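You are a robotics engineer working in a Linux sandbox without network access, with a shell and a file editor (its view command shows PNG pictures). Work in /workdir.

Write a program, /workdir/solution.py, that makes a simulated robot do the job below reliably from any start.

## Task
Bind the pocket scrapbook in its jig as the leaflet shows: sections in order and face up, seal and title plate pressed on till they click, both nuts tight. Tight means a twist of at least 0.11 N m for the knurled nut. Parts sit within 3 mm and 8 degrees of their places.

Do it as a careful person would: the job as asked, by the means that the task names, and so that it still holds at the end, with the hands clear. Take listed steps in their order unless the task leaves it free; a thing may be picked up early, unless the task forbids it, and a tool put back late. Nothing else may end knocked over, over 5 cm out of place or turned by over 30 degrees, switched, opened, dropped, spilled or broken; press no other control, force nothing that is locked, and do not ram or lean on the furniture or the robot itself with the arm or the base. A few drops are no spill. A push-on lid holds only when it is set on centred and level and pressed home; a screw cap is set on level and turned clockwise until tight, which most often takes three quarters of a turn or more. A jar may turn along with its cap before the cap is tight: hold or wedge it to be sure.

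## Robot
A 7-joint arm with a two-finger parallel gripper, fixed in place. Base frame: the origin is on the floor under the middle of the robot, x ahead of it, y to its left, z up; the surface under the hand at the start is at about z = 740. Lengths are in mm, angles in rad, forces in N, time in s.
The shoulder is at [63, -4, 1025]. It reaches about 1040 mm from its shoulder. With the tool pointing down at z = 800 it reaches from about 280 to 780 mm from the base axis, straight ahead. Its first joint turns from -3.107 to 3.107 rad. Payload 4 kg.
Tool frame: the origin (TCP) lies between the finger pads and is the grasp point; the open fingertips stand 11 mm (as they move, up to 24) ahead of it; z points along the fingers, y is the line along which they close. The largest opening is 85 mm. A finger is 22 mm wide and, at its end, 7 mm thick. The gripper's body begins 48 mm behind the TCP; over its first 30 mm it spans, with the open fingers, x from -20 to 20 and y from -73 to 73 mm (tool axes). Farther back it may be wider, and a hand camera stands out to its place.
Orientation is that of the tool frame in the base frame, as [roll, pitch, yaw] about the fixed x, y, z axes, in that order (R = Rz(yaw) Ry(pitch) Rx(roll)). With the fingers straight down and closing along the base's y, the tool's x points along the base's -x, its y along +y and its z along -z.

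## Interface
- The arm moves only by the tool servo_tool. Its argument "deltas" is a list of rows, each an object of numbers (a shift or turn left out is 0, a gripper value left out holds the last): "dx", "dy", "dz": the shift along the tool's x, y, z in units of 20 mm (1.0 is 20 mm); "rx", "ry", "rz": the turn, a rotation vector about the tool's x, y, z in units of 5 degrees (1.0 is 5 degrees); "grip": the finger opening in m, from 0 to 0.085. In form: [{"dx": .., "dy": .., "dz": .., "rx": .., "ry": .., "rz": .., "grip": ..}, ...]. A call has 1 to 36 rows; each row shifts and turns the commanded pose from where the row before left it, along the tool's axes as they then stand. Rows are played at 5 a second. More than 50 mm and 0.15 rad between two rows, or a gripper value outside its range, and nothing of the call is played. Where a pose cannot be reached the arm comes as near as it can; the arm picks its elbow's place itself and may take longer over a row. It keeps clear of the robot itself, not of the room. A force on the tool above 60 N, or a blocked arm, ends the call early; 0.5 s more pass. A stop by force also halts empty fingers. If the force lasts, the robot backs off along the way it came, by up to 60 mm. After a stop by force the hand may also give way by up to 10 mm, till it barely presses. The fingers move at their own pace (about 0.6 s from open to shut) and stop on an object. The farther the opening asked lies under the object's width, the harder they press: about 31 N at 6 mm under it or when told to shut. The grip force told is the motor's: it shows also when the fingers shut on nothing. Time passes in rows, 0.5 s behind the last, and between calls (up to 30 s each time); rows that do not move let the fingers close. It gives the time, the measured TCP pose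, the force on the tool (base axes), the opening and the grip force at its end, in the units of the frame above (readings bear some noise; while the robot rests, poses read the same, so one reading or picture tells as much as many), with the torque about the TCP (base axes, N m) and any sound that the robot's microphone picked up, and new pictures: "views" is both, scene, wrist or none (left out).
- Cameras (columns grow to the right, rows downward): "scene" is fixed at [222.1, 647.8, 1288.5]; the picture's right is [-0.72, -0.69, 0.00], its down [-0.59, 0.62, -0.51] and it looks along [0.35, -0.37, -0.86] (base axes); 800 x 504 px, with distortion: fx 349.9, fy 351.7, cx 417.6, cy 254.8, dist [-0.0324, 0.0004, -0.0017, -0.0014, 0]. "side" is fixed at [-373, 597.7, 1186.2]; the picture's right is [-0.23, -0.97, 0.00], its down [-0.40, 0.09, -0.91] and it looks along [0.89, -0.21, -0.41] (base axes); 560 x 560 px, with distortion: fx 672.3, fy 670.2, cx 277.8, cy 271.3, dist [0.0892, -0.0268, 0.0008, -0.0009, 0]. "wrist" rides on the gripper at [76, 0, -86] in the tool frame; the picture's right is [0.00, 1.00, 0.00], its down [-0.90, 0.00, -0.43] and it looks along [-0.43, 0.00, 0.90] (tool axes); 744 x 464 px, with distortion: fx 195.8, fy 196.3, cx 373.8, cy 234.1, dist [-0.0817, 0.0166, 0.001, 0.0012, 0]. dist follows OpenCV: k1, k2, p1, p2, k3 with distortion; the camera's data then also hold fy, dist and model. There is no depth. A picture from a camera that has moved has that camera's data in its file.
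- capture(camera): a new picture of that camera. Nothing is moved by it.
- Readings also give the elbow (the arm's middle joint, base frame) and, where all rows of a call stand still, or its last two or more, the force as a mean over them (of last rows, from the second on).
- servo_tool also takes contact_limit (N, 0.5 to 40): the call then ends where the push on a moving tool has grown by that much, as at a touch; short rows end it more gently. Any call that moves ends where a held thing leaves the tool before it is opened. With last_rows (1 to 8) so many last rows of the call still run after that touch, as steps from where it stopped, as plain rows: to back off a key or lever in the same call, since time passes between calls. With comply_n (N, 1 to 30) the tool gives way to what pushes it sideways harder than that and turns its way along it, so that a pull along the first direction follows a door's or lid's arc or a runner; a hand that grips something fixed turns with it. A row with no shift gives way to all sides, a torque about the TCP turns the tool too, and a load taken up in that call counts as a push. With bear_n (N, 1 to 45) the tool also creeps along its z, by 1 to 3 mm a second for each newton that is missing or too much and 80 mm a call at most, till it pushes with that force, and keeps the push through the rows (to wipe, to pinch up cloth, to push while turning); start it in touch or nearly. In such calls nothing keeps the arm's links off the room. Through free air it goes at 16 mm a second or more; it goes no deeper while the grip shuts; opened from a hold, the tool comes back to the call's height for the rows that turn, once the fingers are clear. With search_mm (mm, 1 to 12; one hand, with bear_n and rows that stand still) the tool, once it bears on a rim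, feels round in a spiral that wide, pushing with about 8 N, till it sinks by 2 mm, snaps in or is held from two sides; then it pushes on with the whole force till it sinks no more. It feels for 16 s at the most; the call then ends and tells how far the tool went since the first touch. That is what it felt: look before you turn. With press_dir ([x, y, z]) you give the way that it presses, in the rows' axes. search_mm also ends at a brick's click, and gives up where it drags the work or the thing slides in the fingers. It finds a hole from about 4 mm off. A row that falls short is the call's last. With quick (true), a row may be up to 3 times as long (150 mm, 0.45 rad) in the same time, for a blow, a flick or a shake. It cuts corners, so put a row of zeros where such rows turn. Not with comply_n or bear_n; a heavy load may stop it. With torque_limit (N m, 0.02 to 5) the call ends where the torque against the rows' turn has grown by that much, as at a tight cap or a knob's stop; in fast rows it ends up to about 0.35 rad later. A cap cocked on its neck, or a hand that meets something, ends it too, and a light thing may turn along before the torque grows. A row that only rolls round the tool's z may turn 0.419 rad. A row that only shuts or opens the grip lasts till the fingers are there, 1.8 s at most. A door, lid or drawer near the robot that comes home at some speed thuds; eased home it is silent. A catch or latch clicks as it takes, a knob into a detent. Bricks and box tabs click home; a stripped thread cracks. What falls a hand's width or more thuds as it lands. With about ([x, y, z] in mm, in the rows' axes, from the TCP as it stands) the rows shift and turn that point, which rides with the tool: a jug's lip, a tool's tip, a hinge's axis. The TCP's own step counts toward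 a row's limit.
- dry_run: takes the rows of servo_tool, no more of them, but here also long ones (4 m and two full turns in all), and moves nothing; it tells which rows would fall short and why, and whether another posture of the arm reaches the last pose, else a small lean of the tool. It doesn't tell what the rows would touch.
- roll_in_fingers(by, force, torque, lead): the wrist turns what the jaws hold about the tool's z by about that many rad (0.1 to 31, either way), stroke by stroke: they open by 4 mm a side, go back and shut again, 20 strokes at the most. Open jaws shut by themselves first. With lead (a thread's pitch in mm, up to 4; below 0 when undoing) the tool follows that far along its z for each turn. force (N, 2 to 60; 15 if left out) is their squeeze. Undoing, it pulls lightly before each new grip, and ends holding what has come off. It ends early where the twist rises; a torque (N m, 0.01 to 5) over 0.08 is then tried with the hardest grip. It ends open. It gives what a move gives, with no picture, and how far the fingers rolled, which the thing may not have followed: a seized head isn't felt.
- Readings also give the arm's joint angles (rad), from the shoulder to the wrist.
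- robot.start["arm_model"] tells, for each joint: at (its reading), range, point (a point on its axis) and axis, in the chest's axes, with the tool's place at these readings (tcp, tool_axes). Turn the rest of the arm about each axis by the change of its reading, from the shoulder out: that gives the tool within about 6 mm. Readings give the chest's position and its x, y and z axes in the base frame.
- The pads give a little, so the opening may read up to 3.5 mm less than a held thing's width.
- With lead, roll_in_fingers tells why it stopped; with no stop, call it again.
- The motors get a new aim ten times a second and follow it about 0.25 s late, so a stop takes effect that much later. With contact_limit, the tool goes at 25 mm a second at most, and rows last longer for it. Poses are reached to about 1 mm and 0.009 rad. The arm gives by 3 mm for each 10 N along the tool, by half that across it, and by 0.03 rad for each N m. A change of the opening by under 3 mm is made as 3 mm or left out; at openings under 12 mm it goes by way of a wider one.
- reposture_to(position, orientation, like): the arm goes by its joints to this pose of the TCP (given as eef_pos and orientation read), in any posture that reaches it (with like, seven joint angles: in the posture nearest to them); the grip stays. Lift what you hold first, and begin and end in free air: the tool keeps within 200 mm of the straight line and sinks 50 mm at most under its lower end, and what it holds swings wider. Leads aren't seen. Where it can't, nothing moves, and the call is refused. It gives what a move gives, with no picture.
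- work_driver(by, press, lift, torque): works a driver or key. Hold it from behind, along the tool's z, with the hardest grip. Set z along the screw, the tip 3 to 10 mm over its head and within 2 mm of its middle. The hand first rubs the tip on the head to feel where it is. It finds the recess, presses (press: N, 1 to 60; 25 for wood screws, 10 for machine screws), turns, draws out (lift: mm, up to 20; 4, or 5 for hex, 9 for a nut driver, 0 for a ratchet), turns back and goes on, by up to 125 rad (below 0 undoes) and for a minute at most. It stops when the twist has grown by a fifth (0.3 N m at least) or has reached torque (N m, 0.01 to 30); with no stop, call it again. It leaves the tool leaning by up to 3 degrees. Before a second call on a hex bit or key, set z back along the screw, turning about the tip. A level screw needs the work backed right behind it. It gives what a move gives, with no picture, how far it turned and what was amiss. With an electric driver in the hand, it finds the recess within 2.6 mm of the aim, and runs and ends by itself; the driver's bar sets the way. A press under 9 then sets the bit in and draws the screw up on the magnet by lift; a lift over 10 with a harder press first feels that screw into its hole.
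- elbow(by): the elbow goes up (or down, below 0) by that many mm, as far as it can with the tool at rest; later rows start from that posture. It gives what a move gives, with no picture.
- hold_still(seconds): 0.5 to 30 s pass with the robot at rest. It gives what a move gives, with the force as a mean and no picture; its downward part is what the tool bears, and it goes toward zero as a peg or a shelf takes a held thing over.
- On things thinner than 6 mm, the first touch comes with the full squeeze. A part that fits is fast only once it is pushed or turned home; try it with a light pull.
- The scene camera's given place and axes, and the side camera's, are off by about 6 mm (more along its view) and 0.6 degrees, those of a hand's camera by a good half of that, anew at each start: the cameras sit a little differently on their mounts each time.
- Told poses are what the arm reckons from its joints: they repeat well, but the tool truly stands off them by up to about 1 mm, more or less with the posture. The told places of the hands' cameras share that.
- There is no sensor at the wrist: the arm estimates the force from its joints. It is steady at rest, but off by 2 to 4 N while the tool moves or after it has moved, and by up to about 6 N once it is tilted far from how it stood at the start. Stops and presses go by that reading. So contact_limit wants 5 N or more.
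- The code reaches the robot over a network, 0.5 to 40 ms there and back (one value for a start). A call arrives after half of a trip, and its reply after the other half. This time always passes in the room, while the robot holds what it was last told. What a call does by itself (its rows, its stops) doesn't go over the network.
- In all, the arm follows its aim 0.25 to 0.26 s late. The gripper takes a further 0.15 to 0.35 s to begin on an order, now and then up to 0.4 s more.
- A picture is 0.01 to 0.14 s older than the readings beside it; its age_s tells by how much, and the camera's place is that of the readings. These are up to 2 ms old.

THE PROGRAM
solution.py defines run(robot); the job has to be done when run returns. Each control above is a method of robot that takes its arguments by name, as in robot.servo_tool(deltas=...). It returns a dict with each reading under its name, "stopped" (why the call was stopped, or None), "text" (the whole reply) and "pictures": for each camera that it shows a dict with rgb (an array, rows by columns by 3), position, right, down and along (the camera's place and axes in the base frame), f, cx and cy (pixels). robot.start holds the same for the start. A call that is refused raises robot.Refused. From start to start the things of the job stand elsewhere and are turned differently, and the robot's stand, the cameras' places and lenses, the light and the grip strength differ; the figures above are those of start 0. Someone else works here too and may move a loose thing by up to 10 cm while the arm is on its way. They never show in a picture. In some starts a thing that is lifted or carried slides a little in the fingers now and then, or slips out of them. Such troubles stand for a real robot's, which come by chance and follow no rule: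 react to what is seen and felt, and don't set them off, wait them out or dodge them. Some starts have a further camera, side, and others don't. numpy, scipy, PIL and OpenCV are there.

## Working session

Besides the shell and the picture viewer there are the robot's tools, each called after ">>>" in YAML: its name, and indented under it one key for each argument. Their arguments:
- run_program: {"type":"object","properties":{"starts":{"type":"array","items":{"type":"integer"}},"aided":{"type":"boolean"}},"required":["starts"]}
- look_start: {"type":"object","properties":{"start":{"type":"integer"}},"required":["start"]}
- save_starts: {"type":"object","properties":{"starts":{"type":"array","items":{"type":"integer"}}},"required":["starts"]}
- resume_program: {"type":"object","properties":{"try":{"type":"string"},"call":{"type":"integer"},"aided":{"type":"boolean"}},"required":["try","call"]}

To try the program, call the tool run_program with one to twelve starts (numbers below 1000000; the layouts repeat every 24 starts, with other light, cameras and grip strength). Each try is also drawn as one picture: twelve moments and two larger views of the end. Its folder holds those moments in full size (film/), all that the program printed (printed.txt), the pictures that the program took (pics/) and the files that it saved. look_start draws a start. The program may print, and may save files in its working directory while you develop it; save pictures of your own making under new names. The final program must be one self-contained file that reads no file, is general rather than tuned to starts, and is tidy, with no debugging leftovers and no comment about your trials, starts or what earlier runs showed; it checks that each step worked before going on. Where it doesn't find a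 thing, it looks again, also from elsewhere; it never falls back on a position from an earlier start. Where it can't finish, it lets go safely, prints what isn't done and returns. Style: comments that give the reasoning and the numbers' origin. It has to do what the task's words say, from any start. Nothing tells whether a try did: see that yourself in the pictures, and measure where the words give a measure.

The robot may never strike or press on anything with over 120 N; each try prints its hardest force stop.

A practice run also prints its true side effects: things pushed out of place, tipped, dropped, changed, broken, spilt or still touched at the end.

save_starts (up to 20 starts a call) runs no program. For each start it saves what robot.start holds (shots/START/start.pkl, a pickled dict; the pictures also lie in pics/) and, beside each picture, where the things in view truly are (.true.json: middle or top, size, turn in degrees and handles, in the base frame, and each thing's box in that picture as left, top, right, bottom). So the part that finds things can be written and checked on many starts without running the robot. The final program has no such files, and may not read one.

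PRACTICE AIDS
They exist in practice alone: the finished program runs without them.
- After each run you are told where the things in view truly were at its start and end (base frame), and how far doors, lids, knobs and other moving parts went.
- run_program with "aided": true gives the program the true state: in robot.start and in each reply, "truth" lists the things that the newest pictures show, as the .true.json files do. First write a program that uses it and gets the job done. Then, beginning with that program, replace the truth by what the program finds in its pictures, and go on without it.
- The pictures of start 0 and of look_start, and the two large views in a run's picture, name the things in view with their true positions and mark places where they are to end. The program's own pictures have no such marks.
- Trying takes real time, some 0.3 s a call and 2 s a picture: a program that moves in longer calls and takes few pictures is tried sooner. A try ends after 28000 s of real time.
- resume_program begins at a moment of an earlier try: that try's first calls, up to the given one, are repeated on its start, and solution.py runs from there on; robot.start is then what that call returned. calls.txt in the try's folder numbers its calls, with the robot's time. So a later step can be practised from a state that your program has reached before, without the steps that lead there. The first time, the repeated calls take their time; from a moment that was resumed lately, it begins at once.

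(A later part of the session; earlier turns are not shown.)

```bash
cd /workdir; awk '/== thread brass strip/{f=1} f' runs/056_start250/log.txt | cut -c1-220 | head -150
```

```text
[583 c457 v153] == thread brass strip cpu 66
[587 c462 v155]   bookfit 2 [0.27 0.39] 0.7 sup 0.68 shown 0.97
[589 c464 v156]   note brass strip [('(25.7,160.1,752.1 y-74.8 t0.8)', 0.93)]
[595 c466 v157]   note brass strip [('(25.5,159.6,754.0 y-74.9 t0.3)', 0.93)]
[597 c468 v158]   locate q 0.8 (25.4,159.7,754.2 y-74.9 t0.0) from (25.5,159.6,754.0 y-74.9 t0.3)
[598 c469 v158]  grasp brass strip (25.4,159.7,754.2 y-74.9 t0.0) side 90 lean [0. 0.] roll -59 cover 7.5 open 25 at [ -0. -12.] doubt 1.5
[601 c471 v158]   feel reach_down True above goal 3.6 side [0.2  0.17] F [-1.0, 0.8, 0.8]
[603 c473 v158]   grip 6 6.1 [-1.1, 0.3, 2.5]
[604 c474 v158]   grip 25 25.3 [-1.0, 0.5, 1.7]
[608 c478 v159]   note brass strip []
[610 c481 v160]   note brass strip []
[616 c484 v161]   note brass strip []
[618 c486 v162]   note brass strip []
[625 c488 v163]   note brass strip []
[632 c490 v164]   note brass strip [('(23.3,83.6,824.8 y-4.4 t20.0)', 0.66)]
[640 c493 v165]   note brass strip [('(-47.9,51.5,826.3 y-4.5 t13.8)', 0.72), ('(-47.1,44.7,831.5 y-1.7 t2.9)', 0.68)]
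[642 c495 v166]   note brass strip [('(-49.8,49.0,821.4 y-1.8 t0.5)', 0.72)]
[645 c497 v167]   note brass strip [('(-48.8,54.0,831.7 y-1.6 t5.4)', 0.72), ('(-49.0,42.7,830.1 y-1.4 t1.1)', 0.68)]
[647 c499 v168]   note brass strip [('(-49.7,47.3,833.9 y-1.5 t0.4)', 0.78)]
[650 c501 v169]   note brass strip [('(-48.7,48.1,834.7 y-1.4 t0.4)', 0.78), ('(-48.3,66.2,835.8 y-1.4 t0.1)', 0.52)]
[652 c503 v170]   locate q 0.8 (-48.7,48.1,829.1 y-1.4 t1.7) from (-48.7,48.1,834.7 y-1.4 t0.4)
[652 c504 v170]  grasp brass strip (-48.7,48.1,829.1 y-1.4 t1.7) side 90 lean [0. 0.] roll 11 cover 7.5 open 25 at [0. 0.] doubt 4.4
[658 c508 v170]   grip 6 6.1 [-0.4, 0.8, 0.3]
[659 c509 v170]   grip 25 24.8 [-0.2, 0.7, 0.3]
[662 c512 v171]   note brass strip [('(-48.9,48.7,832.5 y-1.2 t6.1)', 0.78), ('(-48.6,57.1,831.8 y-1.5 t5.1)', 0.64)]
[665 c514 v172]   note brass strip [('(-48.3,51.6,827.6 y-1.8 t9.6)', 0.85), ('(-47.7,68.8,831.1 y-1.2 t1.4)', 0.6), ('(-48.1,45.5,834.7 y-1.5 t2.4)', 0.68)]
[667 c516 v173]   note brass strip [('(-48.7,42.4,833.6 y-1.3 t1.0)', 0.72), ('(-48.2,61.0,835.3 y-1.4 t0.5)', 0.62)]
[670 c518 v174]   note brass strip [('(-48.2,48.0,835.1 y-1.3 t0.3)', 0.85), ('(-48.2,61.0,835.3 y-1.4 t0.5)', 0.62), ('(-48.5,39.1,831.3 y-1.6 t9.9)', 0.72)]
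[672 c520 v175]   note brass strip [('(-48.4,42.7,833.8 y-1.6 t9.4)', 0.85)]
[675 c522 v176]   note brass strip [('(-49.2,51.6,835.0 y-0.5 t10.4)', 0.74), ('(-48.4,42.7,833.8 y-1.6 t9.4)', 0.85)]
[678 c524 v177]   note brass strip [('(-47.1,46.0,832.6 y-1.6 t0.8)', 0.85)]
[680 c526 v178]   note brass strip [('(-47.1,46.0,832.6 y-1.6 t0.8)', 0.85), ('(-48.4,59.9,834.6 y-1.5 t0.1)', 0.62)]
[682 c528 v179]   locate q 0.7 (-48.4,56.2,830.3 y-1.6 t3.0) from (-48.4,59.9,834.6 y-1.5 t0.1)
[683 c529 v179]  grasp brass strip (-48.4,56.2,830.3 y-1.6 t3.0) side 90 lean [0. 0.] roll 11 cover 7.5 open 25 at [0. 0.] doubt 7.6
[689 c533 v179]   grip 6 6.1 [-2.8, -1.0, -2.1]
[690 c534 v179]   grip 25 24.8 [-2.9, -0.7, -2.1]
[693 c537 v180]   note brass strip [('(-47.1,46.0,832.6 y-1.6 t0.8)', 0.85)]
[695 c539 v181]   note brass strip [('(-48.3,47.0,834.5 y-1.5 t0.9)', 0.85), ('(-48.4,56.2,830.3 y-1.6 t3.0)', 0.62)]
[697 c541 v182]   locate q 0.63 (-48.4,46.7,831.9 y-1.9 t10.0) from (-48.3,47.0,834.5 y-1.5 t0.9)
[699 c543 v183]   note brass strip [('(-47.1,47.3,834.1 y-1.7 t0.5)', 0.85)]
[701 c545 v184]   note brass strip [('(-48.6,46.0,830.9 y-1.3 t2.5)', 0.85)]
[704 c547 v185]   note brass strip [('(-48.6,46.0,830.9 y-1.3 t2.5)', 0.85)]
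[706 c549 v186]   note brass strip [('(-48.6,46.0,830.9 y-1.3 t2.5)', 0.85), ('(-48.4,56.3,833.9 y-1.5 t0.1)', 0.67)]
[708 c551 v187]   locate q 0.73 (-48.7,53.4,827.3 y-1.4 t0.4) from (-48.4,56.3,833.9 y-1.5 t0.1)
[709 c552 v187]  grasp brass strip (-48.7,53.4,827.3 y-1.4 t0.4) side 90 lean [0. 0.] roll 12 cover 7.5 open 21 at [ -0. -12.] doubt 16.7
[715 c556 v187]   grip 6 6.1 [0.8, -0.9, 1.0]
[716 c557 v187]   grip 21 21.1 [1.0, -0.7, 1.1]
[719 c560 v188]   note brass strip [('(-48.7,45.4,833.6 y-1.5 t2.1)', 0.85)]
[722 c562 v189]   note brass strip [('(-48.6,46.4,833.8 y-1.4 t0.1)', 0.85), ('(-48.8,38.2,833.3 y-1.8 t8.5)', 0.72)]
[724 c564 v190]   locate q 0.66 (-48.8,46.7,829.6 y-1.6 t4.6) from (-48.6,46.4,833.8 y-1.4 t0.1)
[726 c566 v191]   note brass strip [('(-48.6,46.4,827.2 y-1.4 t5.8)', 0.85), ('(-48.1,59.1,835.5 y-1.7 t0.0)', 0.67)]
[728 c568 v192]   locate q 0.72 (-48.7,46.0,828.4 y-1.6 t8.4) from (-48.6,46.4,827.2 y-1.4 t5.8)
[729 c569 v192]  grasp brass strip (-48.7,46.0,828.4 y-1.6 t8.4) side 90 lean [0. 0.] roll 12 cover 7.5 open 25 at [ -0. -12.] doubt 23.0
[732 c571 v192]   feel reach_down True above goal 4.3 side [-0.83 -0.69] F [1.0, -1.5, 2.1]
[734 c573 v192]   grip 6 6.1 [0.5, -0.3, 0.8]
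[736 c574 v192]   grip 25 24.8 [0.8, -0.4, 0.8]
[739 c577 v193]   note brass strip [('(-48.7,45.4,832.2 y-1.5 t3.4)', 0.85)]
[741 c579 v194]   note brass strip [('(-48.9,43.5,833.8 y-1.6 t7.0)', 0.85)]
[744 c581 v195]   note brass strip [('(-48.5,44.1,832.9 y-1.6 t6.1)', 0.85)]
[746 c583 v196]   locate q 0.61 (-48.4,45.0,832.8 y-1.8 t1.0) from (-48.5,44.1,832.9 y-1.6 t6.1)
[749 c585 v197]   note brass strip []
[762 c587 v198]   note brass strip []
[774 c589 v199]   note brass strip []
[789 c591 v200]   note brass strip []
[804 c593 v201]   note brass strip []
[817 c595 v202]   note brass strip []
[830 c597 v203]   note brass strip []
[843 c599 v204]   note brass strip []
[851 c601 v205]   note brass strip []
[858 c603 v206]   note brass strip []
[865 c605 v207]   note brass strip []
[872 c607 v208]   note brass strip []
[879 c609 v209]   note brass strip []
[886 c611 v210]   note brass strip []
[893 c613 v211]   note brass strip [('(34.8,35.8,797.7 y-1.0 t5.1)', 0.63)]
[901 c615 v212]   note brass strip []
[903 c617 v213]   note brass strip []
[906 c619 v214]   note brass strip [('(18.6,34.6,822.4 y-1.0 t1.3)', 0.64)]
[914 c621 v215]   note brass strip [('(12.5,49.6,817.0 y-2.1 t2.8)', 0.72)]
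[916 c623 v216]   note brass strip []
[918 c625 v217]   note brass strip []
[920 c627 v218]   note brass strip [('(12.8,64.7,811.2 y-2.0 t22.4)', 0.63)]
[924 c629 v219]   note brass strip []
[926 c631 v220]   note brass strip []
[930 c634 v221]   note brass strip []
[938 c636 v222]   note brass strip [('(-73.4,33.8,813.9 y-1.3 t3.4)', 0.61)]
[946 c638 v223]   note brass strip [('(-48.4,45.0,832.8 y-1.8 t1.0)', 0.85)]
[946 c638 v223] SETBACK found no way to take the brass strip
[946 c638 v223]  recover NoneType (-68.1,-0.5,908.0 y89.0 t3.2) 24.8
[951 c642 v224] TOO LONG
[951 c642 v224] END cpu 250
```

```bash
cd /workdir; cat src/60_job.py
```

```text
# ---------------------------------------------------------------- the job

OVER_POSTS = JIG_TOP + POST_HEIGHT + 14  # the height at which the empty fingers cross the table
SAG = 15.0  # mm kept under a load; it may slide 7 mm down the pads, and tip as much again
# Places for the TCP in the jig's frame. From 150 mm up the camera shows 300 mm to either side, and from 110 mm
# before the TCP to 185 mm behind it.
RACK_LOOKOUTS = [(-215, -120, 150), (-215, 10, 150), (215, 10, 150), (215, -120, 150)]
LOOKOUTS = [(0, -130, 150), (0, 50, 150), (-270, 50, 160), (-290, -130, 160), (250, -130, 150), (250, 50, 150),
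            (0, -60, 230), (-300, -40, 230)]
# From lower down the hand shades what the light burns out.
LOW_LOOKOUTS = [(x, y, 105) for y, way in ((-190, 1), (-70, -1), (50, 1)) for x in range(-340, 341, 136)[::way]]
FIRST_LOOK = {BACK: (-215, -120, 0), PLATE: (0, -130, 0), SEAL: (0, -130, 0)}  # where the kit lays them out
# Sideways shifts (mm) for further tries at a seat, a little under the 1.3 mm that the posts' cones take up.
# Along the jaws comes first, since they centre a part across.
NUDGES = [(0, 0, 0), (0, 0, 0), (0, -1.1, 0), (0, 1.1, 0), (-1.1, 0, 0), (1.1, 0, 0)]
# The same for a nut, in the tool's axes.
NUT_NUDGES = [0 * UP] + [mm * heading(math.radians(degrees)) for mm, turns in (
    (1.3, (0, 180, 90, 270)), (2.2, (0, 180, 45, 225, 135, 315, 90, 270))) for degrees in turns]
TIGHT = 0.11  # N m
NUT_TORQUE = 1.55 * TIGHT
NUT_PITCH = 1.0  # mm a turn
GATE = 165.0  # mm from its seat, a carried part is clear of the book even if that was moved by 100 mm


class Job:
    def __init__(self, robot):
        self.arm = Arm(robot)
        self.book = self.stock = None
        self.grasp = self.track = None  # the grasp in use, and what was known of the held part
        self.held = self.seen = None  # that part's pose in the tool frame, and its pose as the camera shows it
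        self.spin = 0.0  # of its seat
        self.searched = []  # the places from which the part in work has been looked for
        self.dragged = []  # the pose that a part had before each drag, and the way that it was drawn
        self.book_views = []  # of the book as it is now
        self.wary = True  # whether pictures past the held part are believed when they don't show the book

    # ------------------------------------------------------------ getting about

    def travel(self, goal, **options):
        """With empty fingers: up, across above the posts, and down."""
        tips = box_corners((-FINGER_HALF, FINGER_HALF), (-45, 45), (fingertip(0),))
        corners = [pose.shifted(max(OVER_POSTS - pose(tips)[:, 2].min(), 0) * UP) for pose in (self.arm.aim, goal)]
        if options and corners[0].p[2] > self.arm.aim.p[2] + 10:  # the fingers move only once they are clear
            self.arm.move(corners[0])
        self.arm.move(*corners, goal, **options)

    def lowest(self, tool):
        """The least height of the TCP at which the hand and its load pass this place."""
        part = self.grasp.part
        points = tool(np.vstack([hand_points(round(self.arm.opening)), self.held(part.underside())]))
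        # A small part can't tip far. It goes lower over the table, so as not to tumble away if it falls.
        floor = np.maximum(self.book.height_at(points, 4) + SAG, RAILS + (12 if part.small else Section.thick + SAG))
        return tool.p[2] + (floor - points[:, 2]).max()

    def carry(self, goal):
        """Takes the held part straight to the goal, low over the table and in steps over the book."""
        start = self.arm.aim
        floor = min(start.p[2], goal.p[2])
        corners = [start.at_height(max(self.lowest(start), floor))] * 2
        poses = [corners[-1]] + between(corners[-1], goal, 4.0)
        for before, after in zip(poses, poses[1:]):
            old, new = corners[-1].p[2], max(self.lowest(after), floor)
            if abs(new - old) > 2:  # the arm cuts a step's upper corner unless it rests there
                corners += [(before if new > old else after).at_height(z) for z in (old, max(old, new), new)]
        self.arm.move(*corners, goal.at_height(corners[-1].p[2]), goal)

    def look_from(self, place):
        layout = self.stock.layout if self.stock else self.book.pose
        self.travel(Pose(layout(place), downward(layout.yaw + math.pi / 2)), grip=0)
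        return self.arm.look()

    def lookout(self, point, offset=(0, 0, 0)):
        """The place that has the camera 190 mm over the point, so that the fingers hide nothing."""
        x, y, z = self.stock.layout.local(point) + offset
        return x, min(y - 70, 90), max(z, 0) + 100

    def look_closely(self, point, offset=(0, 0, 0)):
        return self.look_from(self.lookout(point, offset))

    # ------------------------------------------------------------ finding the jig

    def jig_guesses(self, views):
        """Likely poses of the jig, best first. Its y points away from the robot, as the leaflet shows it."""
        fits = []
        for view in views:
            plan = Plan(view, at_height(view.camera.p, JIG_TOP + BRACKET_HEIGHT), 650, 2.0)
            flat = JIG_BRACKETS + JIG_PLATE
            fits += [(plan.score(flat, pose), pose) for pose in plan.matches(flat, half_turn(4), 0.3, 40, 3)]
        poses = [Pose.level(at_height(pose.p, JIG_TOP), pose.yaw) for _, pose in sorted(fits, key=lambda f: -f[0])]
        return [pose.spun(math.pi * (pose.local(SHOULDER)[1] > 0)) for pose in poses
                if 300 < level_gap(pose.p, SHOULDER) < REACH]

    def find_jig(self):
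        arm = self.arm
        pictures = arm.robot.start["pictures"]
        views = [View(pictures["scene"]), arm.look()]
        arm.straighten()  # it may start with the elbow swung out, or a joint near its end
        home = arm.aim
        for roll in (None, 0.0, 1.6, -1.6):
            if roll is not None:
                self.travel(Pose(home.p, downward(bearing(home.p - SHOULDER) + roll)))
                views = [arm.look()]
            for guess in self.jig_guesses(views)[:2]:
                self.book = Book(guess)
                high = self.look_from((0, -60, 200))
                for pose in self.jig_guesses([high])[:1]:
                    if self.calibrate(pose, high):
                        self.stock = Stock(self.book, table_colour(high, self.book.pose))
                        self.stock.note_bare(high)
                        return
        raise Setback("the jig is not in sight")

    def calibrate(self, guess, high):
        """Pictures of the jig from several sides and heights give both its pose and the camera's true mount."""
        fit = Fit([high], jig_shape, guess, (10, 10, 15, 0.002, 0.002, 0.1), (8, 5, 3, 2, 1.5))
        if fit.support < 0.5:
            return False
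        away, views = bearing(guess.p - SHOULDER), [high]
        for degrees, height in ((90, 105), (30, 105), (-30, 105), (-90, 105), (-90, 40), (30, 40)):
            self.travel(Pose(guess.p + height * UP, downward(away + math.radians(degrees))), grip=70 * (height < 50))
            views.append(self.arm.look())
        fit = Fit(views, jig_shape, guess, (10, 10, 0.1, 0.002, 0.002, 0.1), (12, 8, 5, 3, 2, 1.5), np.zeros(6))
        if fit.support < 0.5:
            return False
        self.arm.mount = fit.mount
        self.book.stand_at(fit.pose)
        return True

    # ------------------------------------------------------------ finding parts

    def rests(self, part):
        """The heights that a part may lie on."""
        rests = [TABLE, RAILS] if part is not BACK else [TABLE + 1, RAILS, RAILS + 10]  # it may lie aslant
        if part.perches and self.stock.last_seen and level_gap(self.stock.last_seen.p, self.book.pose.p) < 130:
            rests += list(np.arange(JIG_TOP + self.book.top, JIG_TOP - 5, -12))
            rests += [JIG_TOP + (self.book.top + POST_HEIGHT) / 2] * (not part.small)  # propped on the posts
        return rests

    def survey_boards(self):
        """Sees every board from close by, and again from other sides while it isn't clear which is which."""
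        stock = self.stock
        for place in RACK_LOOKOUTS:
            view = self.look_from(place)
            stock.note(view, BOARDS[0], view.camera.p, 260, [RAILS])
            stock.note_bare(view)
        tracks = stock.named(BOARDS[0]).values()
        for offset in ((0, 0, 0), (-30, 25, 0), (30, 25, 0), (0, 55, 0)):  # the hand's shadow moves along
            for track in sorted(tracks, key=lambda track: -stock.layout.local(track.pose.p)[0]):
                view = self.look_closely(track.pose.p, offset)
                track.strikes += track not in stock.note(view, BOARDS[0], track.pose.p, 130, [RAILS])
            tracks = stock.unclear()
        view = self.look_from(LOOKOUTS[0])
        stock.note(view, PLATE, stock.layout(FIRST_LOOK[PLATE]), 100, [RAILS])
        stock.note_racks()
        for track in stock.named(PLATE).values():
            stock.note_tray(track.pose)

    def find(self, part):
        """The part's form and track. If it has none, looks round where it was last, then all over the table."""
        stock, last = self.stock, self.stock.last_seen
        start = last.p if last else stock.layout(FIRST_LOOK.get(part, (0, 50, 0)))
        places = [self.lookout(start, offset) for offset in ((0, 0, 0), (-60, -25, 0), (60, 25, 0)) if last]
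        places += sorted(LOOKOUTS, key=lambda place: level_gap(stock.layout(place), start) + 3 * place[2]) + LOW_LOOKOUTS
        for place in places:
            if place not in self.searched and not stock.likeliest(part):
                self.searched.append(place)
                view = self.look_from(place)
                for form in (part, *part.upset) if part in stock.disturbed else (part,):
                    stock.note(view, form, view.camera.p, 1.8 * min(place[2], 160), self.rests(form))
        if not stock.likeliest(part):
            self.searched, stock.last_seen = [], last or Pose(start, stock.layout.R)
            stock.start_over(part)
            raise Missing(f"the {part.name} is not in sight")
        return stock.likeliest(part)

    # ------------------------------------------------------------ taking and setting down

    def plan(self, part, track):
        """A grasp for the part; None if there is none, or if three have failed where it lies."""
        relief = Relief(self.stock, track.pose.p)
        return choose_grasp(part, track.pose, self.stock, relief, track.failed) if len(track.failed) < 3 else None

    def glimpse(self, part, track, grasp):
        """A picture from the start of the grasp's way in, if that bears the track out. Otherwise it counts against it."""
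        stock, planned, view = self.stock, track.pose, None
        try:
            if grasp:
                self.travel(grasp.way_in(planned)[0], grip=grasp.opening)
            picture = self.arm.look() if grasp else self.look_closely(planned.p)
            if track in stock.note(picture, part, planned.p, 130, [planned.p[2] - part.thick]):
                view = picture
        finally:  # also where the hand didn't get there
            if view is None:
                track.strikes += 2
                track.failed += [(grasp.over(planned), grasp.opening)] if grasp else []
                stock.last_seen = stock.last_seen or planned
        return view

    def close_in(self, wanted):
        """Comes to 30 mm over the part with a grasp for it. It is looked at anew, for it may have been moved."""
        arm, stock = self.arm, self.stock
        for _ in range(12):
            part, track = self.find(wanted)
            planned, grasp = track.pose, self.plan(part, track)
            views = [self.glimpse(part, track, grasp)]
            if views[0] is None:
                continue
            if stock.likeliest(wanted) != (part, track) or not alike(track.pose, planned, 6, 0.12):
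                continue
            if grasp:
                arm.move(grasp.over(track.pose, 30))
            views.append(arm.look() if grasp else self.look_closely(planned.p, (45, 20, -15)))
            fit = part.locate(views, track.pose)
            track.pose = fit.pose
            if part.small:  # its height is told poorly, but it can't lie under the floor of a rack or of the tray
                floor = min(Relief(stock, fit.pose.p).at(fit.pose.p), TRAY)
                track.pose = fit.pose = fit.pose.along_sight(views[0].camera.p, max(fit.pose.p[2], floor + part.thick))
            if part in BOARDS:
                track.learn(*looks(views[1], fit.pose, stock.table))
            final = self.plan(part, track)
            # A false grip on the book, or a false drag, would do harm, so these take a surer fit.
            harmless = final and self.book.height_at(fit.pose.p) < JIG_TOP + 6
            if fit.quality < part.least + (0 if harmless else 0.18):
                track.strikes += 1
            elif stock.likeliest(wanted) != (part, track):
                continue
            elif not final:
                self.drag(part, track)
            else:
                if not alike(final.over(fit.pose, 30), arm.aim, 25, 0.3):
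                    self.travel(final.way_in(fit.pose)[0], grip=final.opening)
                arm.move(final.over(fit.pose, 30), grip=final.opening)
                return track, final
        raise Setback(f"found no way to take the {wanted.name}")

    def reach_down(self, track, grasp):
        """Lowers the open fingers round the part. False if they land on something too high for a grip."""
        arm, part = self.arm, grasp.part
        arm.settle(grasp.over(track.pose, grasp.stroke + 8), within=0.8)
        growth = fingertip(grasp.width) - fingertip(grasp.opening)  # the fingers reach farther as they shut
        # Pictures tell heights only to 3 mm, so fingertips that may end just over something feel for it.
        beyond = 11 if part.small else (growth + 8) * (grasp.cover < 6 or bool(self.stock.last_seen))
        if part in (PLATE, SEAL) and part not in self.stock.disturbed:
            beyond = 0  # its stand is narrower than itself
        touched = arm.feel(grasp.over(track.pose, -beyond), step=3 if beyond else 5)
        height = track.pose.local(arm.pose.p)[2] - grasp.tool.p[2] + growth  # at which shut fingers would touch
        if part.small:
            if touched and height + grasp.room > 4.5:
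                return False
            track.pose = track.pose.shifted(touched * (height + grasp.room) * UP)
            arm.move(grasp.over(track.pose))
        elif touched or beyond:
            if touched and height > grasp.cover:
                return False
            arm.move(grasp.over(track.pose, touched * max(height + 0.5, min(grasp.room - 4, 0))))
        return True

    def grip_on(self, track, grasp):
        """Shuts the fingers on the part that they stand over. False if they don't get round it."""
        arm = self.arm
        track.failed.append((grasp.over(track.pose), grasp.opening))
< truncated lines 264-539 >
...er a picture past the held part shows the book where it was. If not, the hand goes to look for it."""
        fit = self.book.fit([self.past_load(view)], self.book.pose)
        if not self.wary or fit.shown < 0.15 or self.book.bears_out(fit):
            return True
        self.arm.rise(12, step=6)
        self.wary = self.refind_book()
        return False

    # ------------------------------------------------------------ building the book

    def offer(self, part, height, nudge=(0, 0, 0)):
        """Holds the part this high over its seat, lined up with it; returns the tool's pose at the seat."""
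        arm, book = self.arm, self.book

        def seated():
            return self.tool_for(book.seat(part).shifted(book.pose.R @ nudge).spun(self.spin))

        if not self.grasp:
            self.measure_book(part)
            self.fetch(part)
            self.wary, way = True, at_height(seated().p - arm.aim.p, 0)
            if np.linalg.norm(way) > GATE:
                gate = seated().shifted(-GATE * unit(way))
                self.carry(gate.at_height(self.lowest(gate)))
            self.book_is_there(arm.look())
        for _ in range(3):
            self.fetch(part)
            tool = seated().shifted(height * UP)
            self.carry(tool.at_height(max(tool.p[2] + 3, min(self.lowest(tool), tool.p[2] + 8))))
            view = arm.look()
            self.check_hold(view)
            if self.book_is_there(view):
                arm.settle(seated().shifted(height * UP))
                return seated()
        raise Setback("the book doesn't stay in its place")

    def short_of(self, seated):
        return self.arm.pose.p[2] - seated.p[2]

    def lay_back_cover(self):
        arm, book = self.arm, self.book
        for nudge in NUDGES:
            seated = self.offer(BACK, BRACKET_HEIGHT + 3, 0.7 * np.array(nudge))
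            if arm.feel(seated.shifted(-6 * UP), step=2) and self.short_of(seated) < 2.8:
                break
            arm.rise(12)
        else:
            raise Setback("the back cover doesn't go between the brackets")
        self.let_go()
        fit = BACK.fit(self.view_book(BACK), book.seat(BACK), ASKEW)
        # On a bracket's top one side would lie 5 mm high, a tilt of 0.045 at the least.
        if fit.quality < BACK.least or not alike(fit.pose, book.seat(BACK), 2.5, 0.025):
            self.stock.put(BACK, self.track, fit.pose)
            raise Setback("the back cover doesn't lie between the brackets")
        book.layers.append(BACK)
        book.stand_at(fit.pose)

    def slide_on(self, part):
        arm, free = self.arm, POST_HEIGHT - self.book.top
        for nudge in NUDGES:
            seated = self.offer(part, free + 3, nudge)
            # A board that misses one post only turns between the fingers, and too lightly to be felt.
            if arm.feel(seated.shifted((free - 6) * UP), step=2) or self.check_hold(view := arm.look()):
                arm.rise(12, step=6)
                self.check_hold(arm.look())
            elif self.book_is_there(view):
                break
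        else:
            raise Setback(f"the {part.name} doesn't go onto the posts")
        # The fingertips reach under the part, so it slides the last few mm by itself.
        tips = seated(hand_points(round(arm.opening)))[:, 2].min()
        arm.feel(seated.shifted(max(JIG_TOP + self.book.top + 1 - tips, 0) * UP), step=5)
        self.let_go()

    def lies_home(self, part):
        """Whether a board lies flat in the book. One that has stuck on the posts is pushed down."""
        book = self.book
        for _ in range(3):
            views, seat = self.view_book(part), book.seat(part)
            fit = part.on_book(views, seat)
            if fit.support < 0.4 or not book.on_posts(part, fit.pose):
                return False
            if alike(fit.pose, seat, 2.2, 0.05):
                return True
            # The pictures show it stuck, or leave it open whether this is the board beneath.
            height = self.push_down(book.pose((POSTS[0, 0] + 3, 0, book.top + part.thick)), [10])
            if height < 2:
                return height > -0.7 * part.thick
        return False

    def fell_home(self, part):
        """Whether a board that left the fingers over the posts has gone down on them, and not beside them."""
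        book, stock, last = self.book, self.stock, self.stock.last_seen
        if self.grasp or not last or not book.on_posts(part, last):
            return False
        for track in stock.note(self.look_closely(last.p), part, last.p, 130, self.rests(part)):
            if book.on_posts(part, track.pose):
                stock.forget(part, track)
            elif track.quality > 0.68 and stock.likeliest(part) == (part, track):
                return False
        return self.lies_home(part)

    def thread(self, part):
        """Gets a board or the strip onto the posts and down."""
        if not self.fell_home(part):
            self.slide_on(part)
            self.stock.last_seen = self.book.seat(part)
            if not self.lies_home(part):
                self.refind_book()
                raise Setback(f"the {part.name} doesn't lie flat in the book")
        self.book.layers.append(part)

    def touch(self, point):
        """Comes down on a point of the book with shut fingers; returns how much higher they meet it."""
        arm, self.book_views = self.arm, []
        tool = Pose(point + fingertip(0) * UP, downward(bearing(arm.aim.R[:, 0])))
        self.travel(tool.at_height(OVER_POSTS + fingertip(0)), grip=0)
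        arm.feel(tool.shifted(-4 * UP), step=3)
        return self.short_of(tool)

    def push_down(self, point, forces):
        """Presses on a point of the book, harder and harder until a click is heard. Returns what touch does."""
        height = self.touch(point)
        for force in forces:
            if not self.arm.clicked:
                self.arm.bear(force)
        self.arm.rise(15)
        return height

    def look_at_seal(self):
        """The pose of the seal in its frame. With the fingers hanging beside the book, the camera gets near it."""
        seat, R = self.book.seat(SEAL), downward(self.book.pose.yaw + math.pi / 2)
        self.travel(Pose(seat.p + 60 * UP - R @ CAMERA_ON_HAND, R), grip=50)
        view = self.arm.look()
        if SEAL.likeness(view, seat) < 0.5:
            raise Setback("the seal doesn't lie face up in its frame")
        return SEAL.close_up(view, seat)

    def align_seal(self, grasp):
        """Takes the seal again where it lies askew, and turns it by strokes that keep the fingers off the posts."""
        arm, seat = self.arm, self.book.seat(SEAL)
        for _ in range(4):
            pose = self.look_at_seal()
            error = wrap(pose.yaw - seat.yaw)
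            if abs(error) < math.radians(4.5) and level_gap(pose.p, seat.p) < 2.2:
                return
            strokes = math.ceil(abs(error) / math.radians(55)) or 1
            for point in [pose.p] + [seat.p] * (strokes - 1):
                # Higher than before, so that the jaws close on the seal and not on the frame.
                start, end = (grasp.over(Pose.level(p, seat.yaw + way * error / strokes / 2), 3)
                              for p, way in ((point, 1), (seat.p, -1)))
                self.travel(start.shifted(12 * UP), grip=grasp.opening)
                arm.feel(start)
                arm.grip(SEAL.width - 10)
                arm.rise(4)
                arm.settle(end.shifted(4 * UP))
                arm.feel(end, step=2)
                arm.grip(grasp.opening)
        raise Setback("the seal doesn't stay upright in its frame")

    def press_on(self, part):
        """The fingers can't follow an emblem into its frame, so they set it there and then press on its top."""
        arm, book = self.arm, self.book
        for _ in range(3):
            seated = self.offer(part, 6)
            arm.clicked = False
            if arm.feel(seated.shifted(-12 * UP), step=2):
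                break
            arm.rise(26)
        else:
            raise Setback(f"the {part.name} doesn't meet the front cover")
        grasp = self.grasp
        self.let_go()
        self.stock.last_seen = book.seat(part)
        if part is SEAL:
            self.align_seal(grasp)
        self.push_down(book.seat(part).p, (12, 24, 33))  # a push fit takes 30 N at the most
        if not arm.clicked:
            raise Setback(f"the {part.name} doesn't click")
        arm.clicked = False
        book.emblems.append(part)

    def set_nut(self):
        """Sets a nut on the next post, where it drops 5 mm over the cone before its thread takes.

        Once it has dropped it must not be lifted, for it would take the light book along. So the post's tip is first
        felt with the nut's face: that height tells a drop, however the nut sits in the fingers.
        """
        arm, free = self.arm, POST_HEIGHT - self.book.top
        seated = self.offer(NUT, free + 8)
        aside = seated.shifted(seated.R @ (0, 5.3, 0))
        arm.move(aside.shifted((free + 8) * UP))
        if not arm.feel(aside, step=2) or self.short_of(seated) < free - 3.5:
            raise Setback("the nut meets no post")
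        tip = seated.at_height(arm.pose.p[2])
        for nudge in NUT_NUDGES:
            tool = tip.shifted(tip.R @ nudge)
            arm.move(arm.aim.at_height(tip.p[2] + 3))
            arm.settle(tool.shifted(3 * UP))
            if arm.feel(tool.shifted(-free * UP), step=2):
                arm.bear(8)
            if self.short_of(tip) < -8:  # both ends look alike, but wrong way up it slides right down the post
                arm.move(arm.aim.at_height(tip.p[2] + 5), step=3)
                self.set_right()
                raise Setback("the nut's thread doesn't take")
            if self.short_of(tip) < -2.5:
                self.stock.last_seen = arm.pose @ self.held
                self.let_go()
                return
        raise Setback("the nut doesn't go onto its post")

    def round_post(self, point):
        """The tool's pose for turning a nut. The fingers sweep over the seal, which stands 4 mm over the strip."""
        height = JIG_TOP + self.book.top + 7 + fingertip(NUT.width)
        # A stroke turns the hand clockwise by 2.4 rad. Near the last joint's end the hand would wander and tip the book.
        return Pose(at_height(point, height), downward(bearing(point - SHOULDER) + 1.0))

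    def nut_is_on(self):
        """Whether the nut that was last seen over the next post is on it. The jaws tell by its width."""
        arm, last, post = self.arm, self.stock.last_seen, self.book.seat(NUT).p
        if self.grasp or not last or level_gap(last.p, post) > 4:
            return False
        self.push_down(post, [8])
        self.travel(self.round_post(post).shifted(25 * UP), grip=30)
        arm.feel(self.round_post(post), step=5)
        arm.grip(NUT.width - 4)
        found = arm.opening > NUT.width - 2.5
        arm.grip(26)
        return found

    def screw_on_nut(self):
        arm, book, stock = self.arm, self.book, self.stock
        if not self.nut_is_on():
            self.set_nut()
        post, felt = book.seat(NUT).p, stock.last_seen.p
        for _ in range(7):  # it takes six turns
            tool = self.round_post((post + felt) / 2)
            arm.move(arm.aim.at_height(tool.p[2] + 15), step=8)
            arm.raise_elbow()
            arm.move(tool.shifted(15 * UP))
            arm.settle(tool)
            arm.roll(by=10, lead=NUT_PITCH, torque=NUT_TORQUE)
            felt, stopped = arm.pose.p, arm.stopped
            arm.grip(26)  # a stiff nut can leave the jaws shut
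            if stopped:
                break
        slipped_at = re.search(r"at about ([\d.]+) N m", stopped)
        twist = NUT_TORQUE if "torque asked" in stopped else float(slipped_at[1]) if slipped_at else 0.0
        if twist < 1.2 * TIGHT or self.touch(post) > 2.5:
            raise Setback("the nut isn't tight")
        arm.rise(15)
        book.nuts.append(POSTS[len(book.nuts)])
        stock.disturbed.discard(NUT)

    # ------------------------------------------------------------ setbacks

    def recover(self):
        """After a setback: notes where a lost part went, lifts the hand clear, and sets down what it holds."""
        arm, strained, self.book_views = self.arm, self.arm.strained or self.arm.flipped(), []
        if self.grasp and (not self.holding() or "left the tool" in arm.stopped):
            self.stock.last_seen, self.grasp = arm.pose @ self.held, None
        if not self.grasp and arm.reply["grip_force"] > 3:  # jaws that have shut on a post would lift the book
            arm.grip(arm.opening + 10)
        with contextlib.suppress(Setback):
            clear = self.lowest(arm.aim) if self.grasp else OVER_POSTS + fingertip(0)
            arm.feel(arm.aim.at_height(max(clear, arm.aim.p[2])), step=5)
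            if strained:
                arm.move(arm.aim.at_height(SHOULDER[2] - 40))
        if strained or arm.strained:
            arm.straighten()
        if self.grasp:
            self.set_aside()

    def attempt(self, step, *arguments):
        """Tries a step until it works. Returns None then, and otherwise what stood in its way."""
        patience = 12
        while patience > 0:
            try:
                step(*arguments)
                self.stock.last_seen = None
                return None
            except Exception as setback:  # a call that is refused, or a fit with no solution, is one too
                reason = str(setback)
                patience -= 4 if isinstance(setback, Missing) else 1
            for _ in range(3):
                    self.recover()
                    break
        return reason

    def withdraw(self):
        """Lets go of what the hand may still hold, once that rests on something, and lifts the hand clear."""
        with contextlib.suppress(Setback):
            if self.grasp:
                self.arm.feel(self.arm.aim.at_height(TABLE), step=5)
                self.let_go()
        with contextlib.suppress(Setback):
            self.arm.move(self.arm.aim.at_height(max(self.arm.aim.p[2], OVER_POSTS + 100)))


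def run(robot):
    job = Job(robot)
    steps = [("finding the jig", job.find_jig), ("back cover", job.lay_back_cover),
             ("telling the sections apart", job.survey_boards),
             *((board.name, job.thread, board) for board in BOARDS),
             ("title plate", job.press_on, PLATE), ("seal", job.press_on, SEAL), ("brass strip", job.thread, STRIP),
             ("first nut", job.screw_on_nut), ("second nut", job.screw_on_nut)]
    trouble = None
    while steps and not (trouble := job.attempt(*steps[0][1:])):
        steps.pop(0)
    job.withdraw()
    print(f"Stopped, as {trouble}. Not done: {', '.join(step[0] for step in steps)}." if steps else "The scrapbook is bound.")
```

```bash
cd /workdir/dev; python t61.py ../runs/056_start250 155,156,157,158,159,160,161,163,164 3 0.7 2>&1 | tail -3; sed -n 262,420p ../src/60_job.py
```

```text
        arm = self.arm
        track.failed.append((grasp.over(track.pose), grasp.opening))
        if self.reach_down(track, grasp):
            arm.grip(grasp.width - 10)
            if max(grasp.width - 3.5, 1) < arm.opening < grasp.part.width + 2:
                return True
            arm.grip(grasp.opening)
        arm.move(grasp.over(track.pose, 40), step=15)
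        return False

    def lift(self, track, grasp):
        arm, stock, part = self.arm, self.stock, grasp.part
        self.searched = []
        self.grasp, self.track, self.held = grasp, track, arm.pose.inverse() @ track.pose
        self.held.p[1] = grasp.tool.inverse().p[1]  # the jaws centre it
        self.seen = self.held
        stock.forget(part, track)
        if part is PLATE and part not in stock.disturbed:
            stock.note_tray(track.pose)
        stock.disturbed.add(part)
        self.check_hold(arm.look(), first=True)
        arm.move(arm.aim.at_height(max(self.lowest(arm.aim), arm.aim.p[2] + 8)), step=10)

    def take(self, part):
        for _ in range(8):
            track, grasp = self.close_in(part)
            if self.grip_on(track, grasp):
                return self.lift(track, grasp)
        track.strikes += 1
        raise Setback(f"the fingers don't get round the {part.name}")

    def holding(self):
        return self.grasp is not None and self.arm.opening > self.grasp.width - 6

    def check_hold(self, view, first=False):
        """Sees how the part sits in the fingers. True if it has slid along them or turned between them."""
        arm, part = self.arm, self.grasp.part
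        if not self.holding():
            raise Setback(f"the {part.name} has left the fingers")
        before, pads = arm.pose @ self.seen, self.seen.local((0, 0, fingertip(part.width) - 8))
        fit = steady = part.fit([view], before, JUST_GRIPPED if first else UNMOVED, NEARBY[not first:])
        for gain in (0.15, 0.05):  # the second search goes on from where the first ended
            moved = part.in_jaws(view, before if fit is steady else fit.pose, self.grasp.side, pads)
            if moved.support < fit.support + gain:
                break
            fit = moved
        if fit.support < 0.4:
            if part.small or part.lean:  # the fingers shade or hide it, and it can't be far off while they hold it
                return False
            raise Setback(f"the {part.name} sits askew in the fingers")
        seen = arm.pose.inverse() @ fit.pose
        # The camera sees a held part from the side. A small one was better seen from above, before the grip.
        if fit is not steady or (not part.small and (first or not alike(fit.pose, before, 1.0, 0.02))):
            self.held, self.seen = seen @ self.seen.inverse() @ self.held, seen
        elif first:
            self.seen = seen
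        return not alike(fit.pose, before, 1.5, 0.03)

    def tool_for(self, pose):
        return pose @ self.held.inverse()

    def let_go(self):
        opening, self.grasp = self.grasp.opening, None
        self.arm.grip(opening)

    def spare_places(self):
        """Level poses for the held part with nothing near them: on the racks first, and the nearest first."""
        part, stock = self.grasp.part, self.stock
        rest = RAILS if part.half[1] > 40 else RACK_FLOOR  # a shorter part fits between a row's rails
        racks = [rack.at_height(rest + part.thick) @ Pose(slot) for rack in stock.racks for slot in RACK_SLOTS]
        table = [Pose.level(at_height(point, TABLE + part.thick), stock.layout.yaw) for point in stock.bare]
        taken = [track.pose.p for _, track in stock.lying()]
        for poses in (racks, table):
            for pose in sorted(poses, key=lambda pose: level_gap(pose.p, self.arm.pose.p)):
                if (all(level_gap(pose.p, point) > 75 for point in taken)
                        and not self.book.height_at(pose(part.underside()), 20).any()):
                    yield pose

    def put_down(self, pose):
        arm, tool = self.arm, self.tool_for(pose)
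        self.carry(tool.at_height(max(self.lowest(tool), tool.p[2] + 5)))
        arm.feel(tool.shifted(-4 * UP), step=4)
        self.let_go()
        arm.rise(30)

    def set_aside(self):
        """Sets the held part down, best where an upright hand can take it to the book."""
        part, stock = self.grasp.part, self.stock
        spins = (0.0, math.pi) if len(part.spins) <= 2 else part.spins[::3]
        poses = (pose.spun(spin) for pose in self.spare_places() for spin in spins)
        poses = list(itertools.islice((pose for pose in poses if in_reach(self.tool_for(pose))
                                       and in_reach(self.tool_for(pose).shifted(30 * UP))), 150))
        # It may come to lie a little farther off than meant.
        farther = [pose.shifted(8 * unit(at_height(pose.p - SHOULDER, 0))) for pose in poses]
        handy = (pose for pose, far in zip(poses, farther) if choose_grasp(part, far, stock, Relief(stock, far.p), most=25))
        pose = next(handy, poses[0] if poses else self.track.pose)
        self.put_down(pose)
        stock.put(part, self.track, pose)

    def fits_book(self):
        """Finds the turn of the held part's seat that the wrist can reach. False if the grip doesn't allow any."""
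        part, seat = self.grasp.part, self.book.seat(self.grasp.part)
        spun = self.grasp.spin_for(seat)
        if spun is None:
            return False
        self.spin, tool = spun.yaw - seat.yaw, self.tool_for(spun)
        tips = spun.local(tool((0, 0, fingertip(part.width))))[2] + part.thick
        leans = np.degrees(np.abs(stance(tool)[1][:2]))
        return all(leans < (part.most_roll + 3, part.most_pitch + 4)) and (tips > -2 or not part.small)

    def fetch(self, part):
        """Gets the part into an upright hand, if need be by setting it down and taking it again."""
        for _ in range(4):
            if not self.grasp:
                self.take(part)
            if self.grasp.part is not part:
                self.set_right()
            elif self.fits_book():
                return
            else:
                self.set_aside()
        raise Setback(f"found no grip on the {part.name} that fits into the book")

    def roomy_place(self, lean, *other_holds):
        """A pose for the held part at a spare place, turned by lean, that leaves the hand room with each hold."""
        part, opening = self.grasp.part, self.grasp.opening
        points = hand_points(opening)
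        body = points[points[:, 2] < -40]
        for place in self.spare_places():
            relief, away = Relief(self.stock, place.p), bearing(place.p - SHOULDER)
            for degrees, sense in itertools.product(either_way(30, 60, 90, 120), (-1, 1)):
                R = turn((away + math.radians(degrees)) * UP) @ turn(sense * np.r_[lean, 0]) @ turn(-self.grasp.side * UP)
                pose = Pose(place.p, R).shifted(relief.depth(Pose(place.p, R)(part.corners())) * UP)
                tools = [pose @ hold for hold in (self.held.inverse(), *other_holds)]
                # The fingers may touch down. The body keeps 5 mm over all, and over the rim that the table may have.
                lift = max(0.0, *(max(relief.depth(tool(points)), relief.depth(tool(body)) + 5,
                                      RAILS + 5 - tool(body)[:, 2].min()) for tool in tools))
                tools = [tool.shifted(lift * UP) for tool in tools]
                # A leaning part may fall the last bit, as it has to fall over anyway.
                if (lift < (17 if any(lean) else 1) and crowding(tools, opening, place.p, self.stock, 0) < 20
                        and all(in_reach(tool.shifted(rise * UP)) for tool in tools for rise in (0, 40))):
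                    return pose.shifted(lift * UP)
        raise Setback(f"found no place to turn the {part.name}")

    def set_right(self):
        """Sets a part that has fallen the wrong way up down at such a lean that it falls the right way."""
        form, track = self.grasp.part, self.track
        if max(form.lean) > 1.3:  # over the table the hand leans by 1.3 rad at most, and by 0.7 toward its camera
            grasp, pose = Grasp(form, self.grasp.side, -40, 0, 0, form.slack), next(self.spare_places(), track.pose)
            grasp.keep_clear(pose, Relief(self.stock, pose.p))
            pose = self.roomy_place((0, 0), grasp.tool)
            self.put_down(pose)
            self.stock.put(form, track, pose)
            self.arm.move(grasp.over(pose, 30))
            if not self.grip_on(track, grasp):
                return
            self.lift(track, grasp)
        pose = self.roomy_place(form.lean)
        self.put_down(pose)
```

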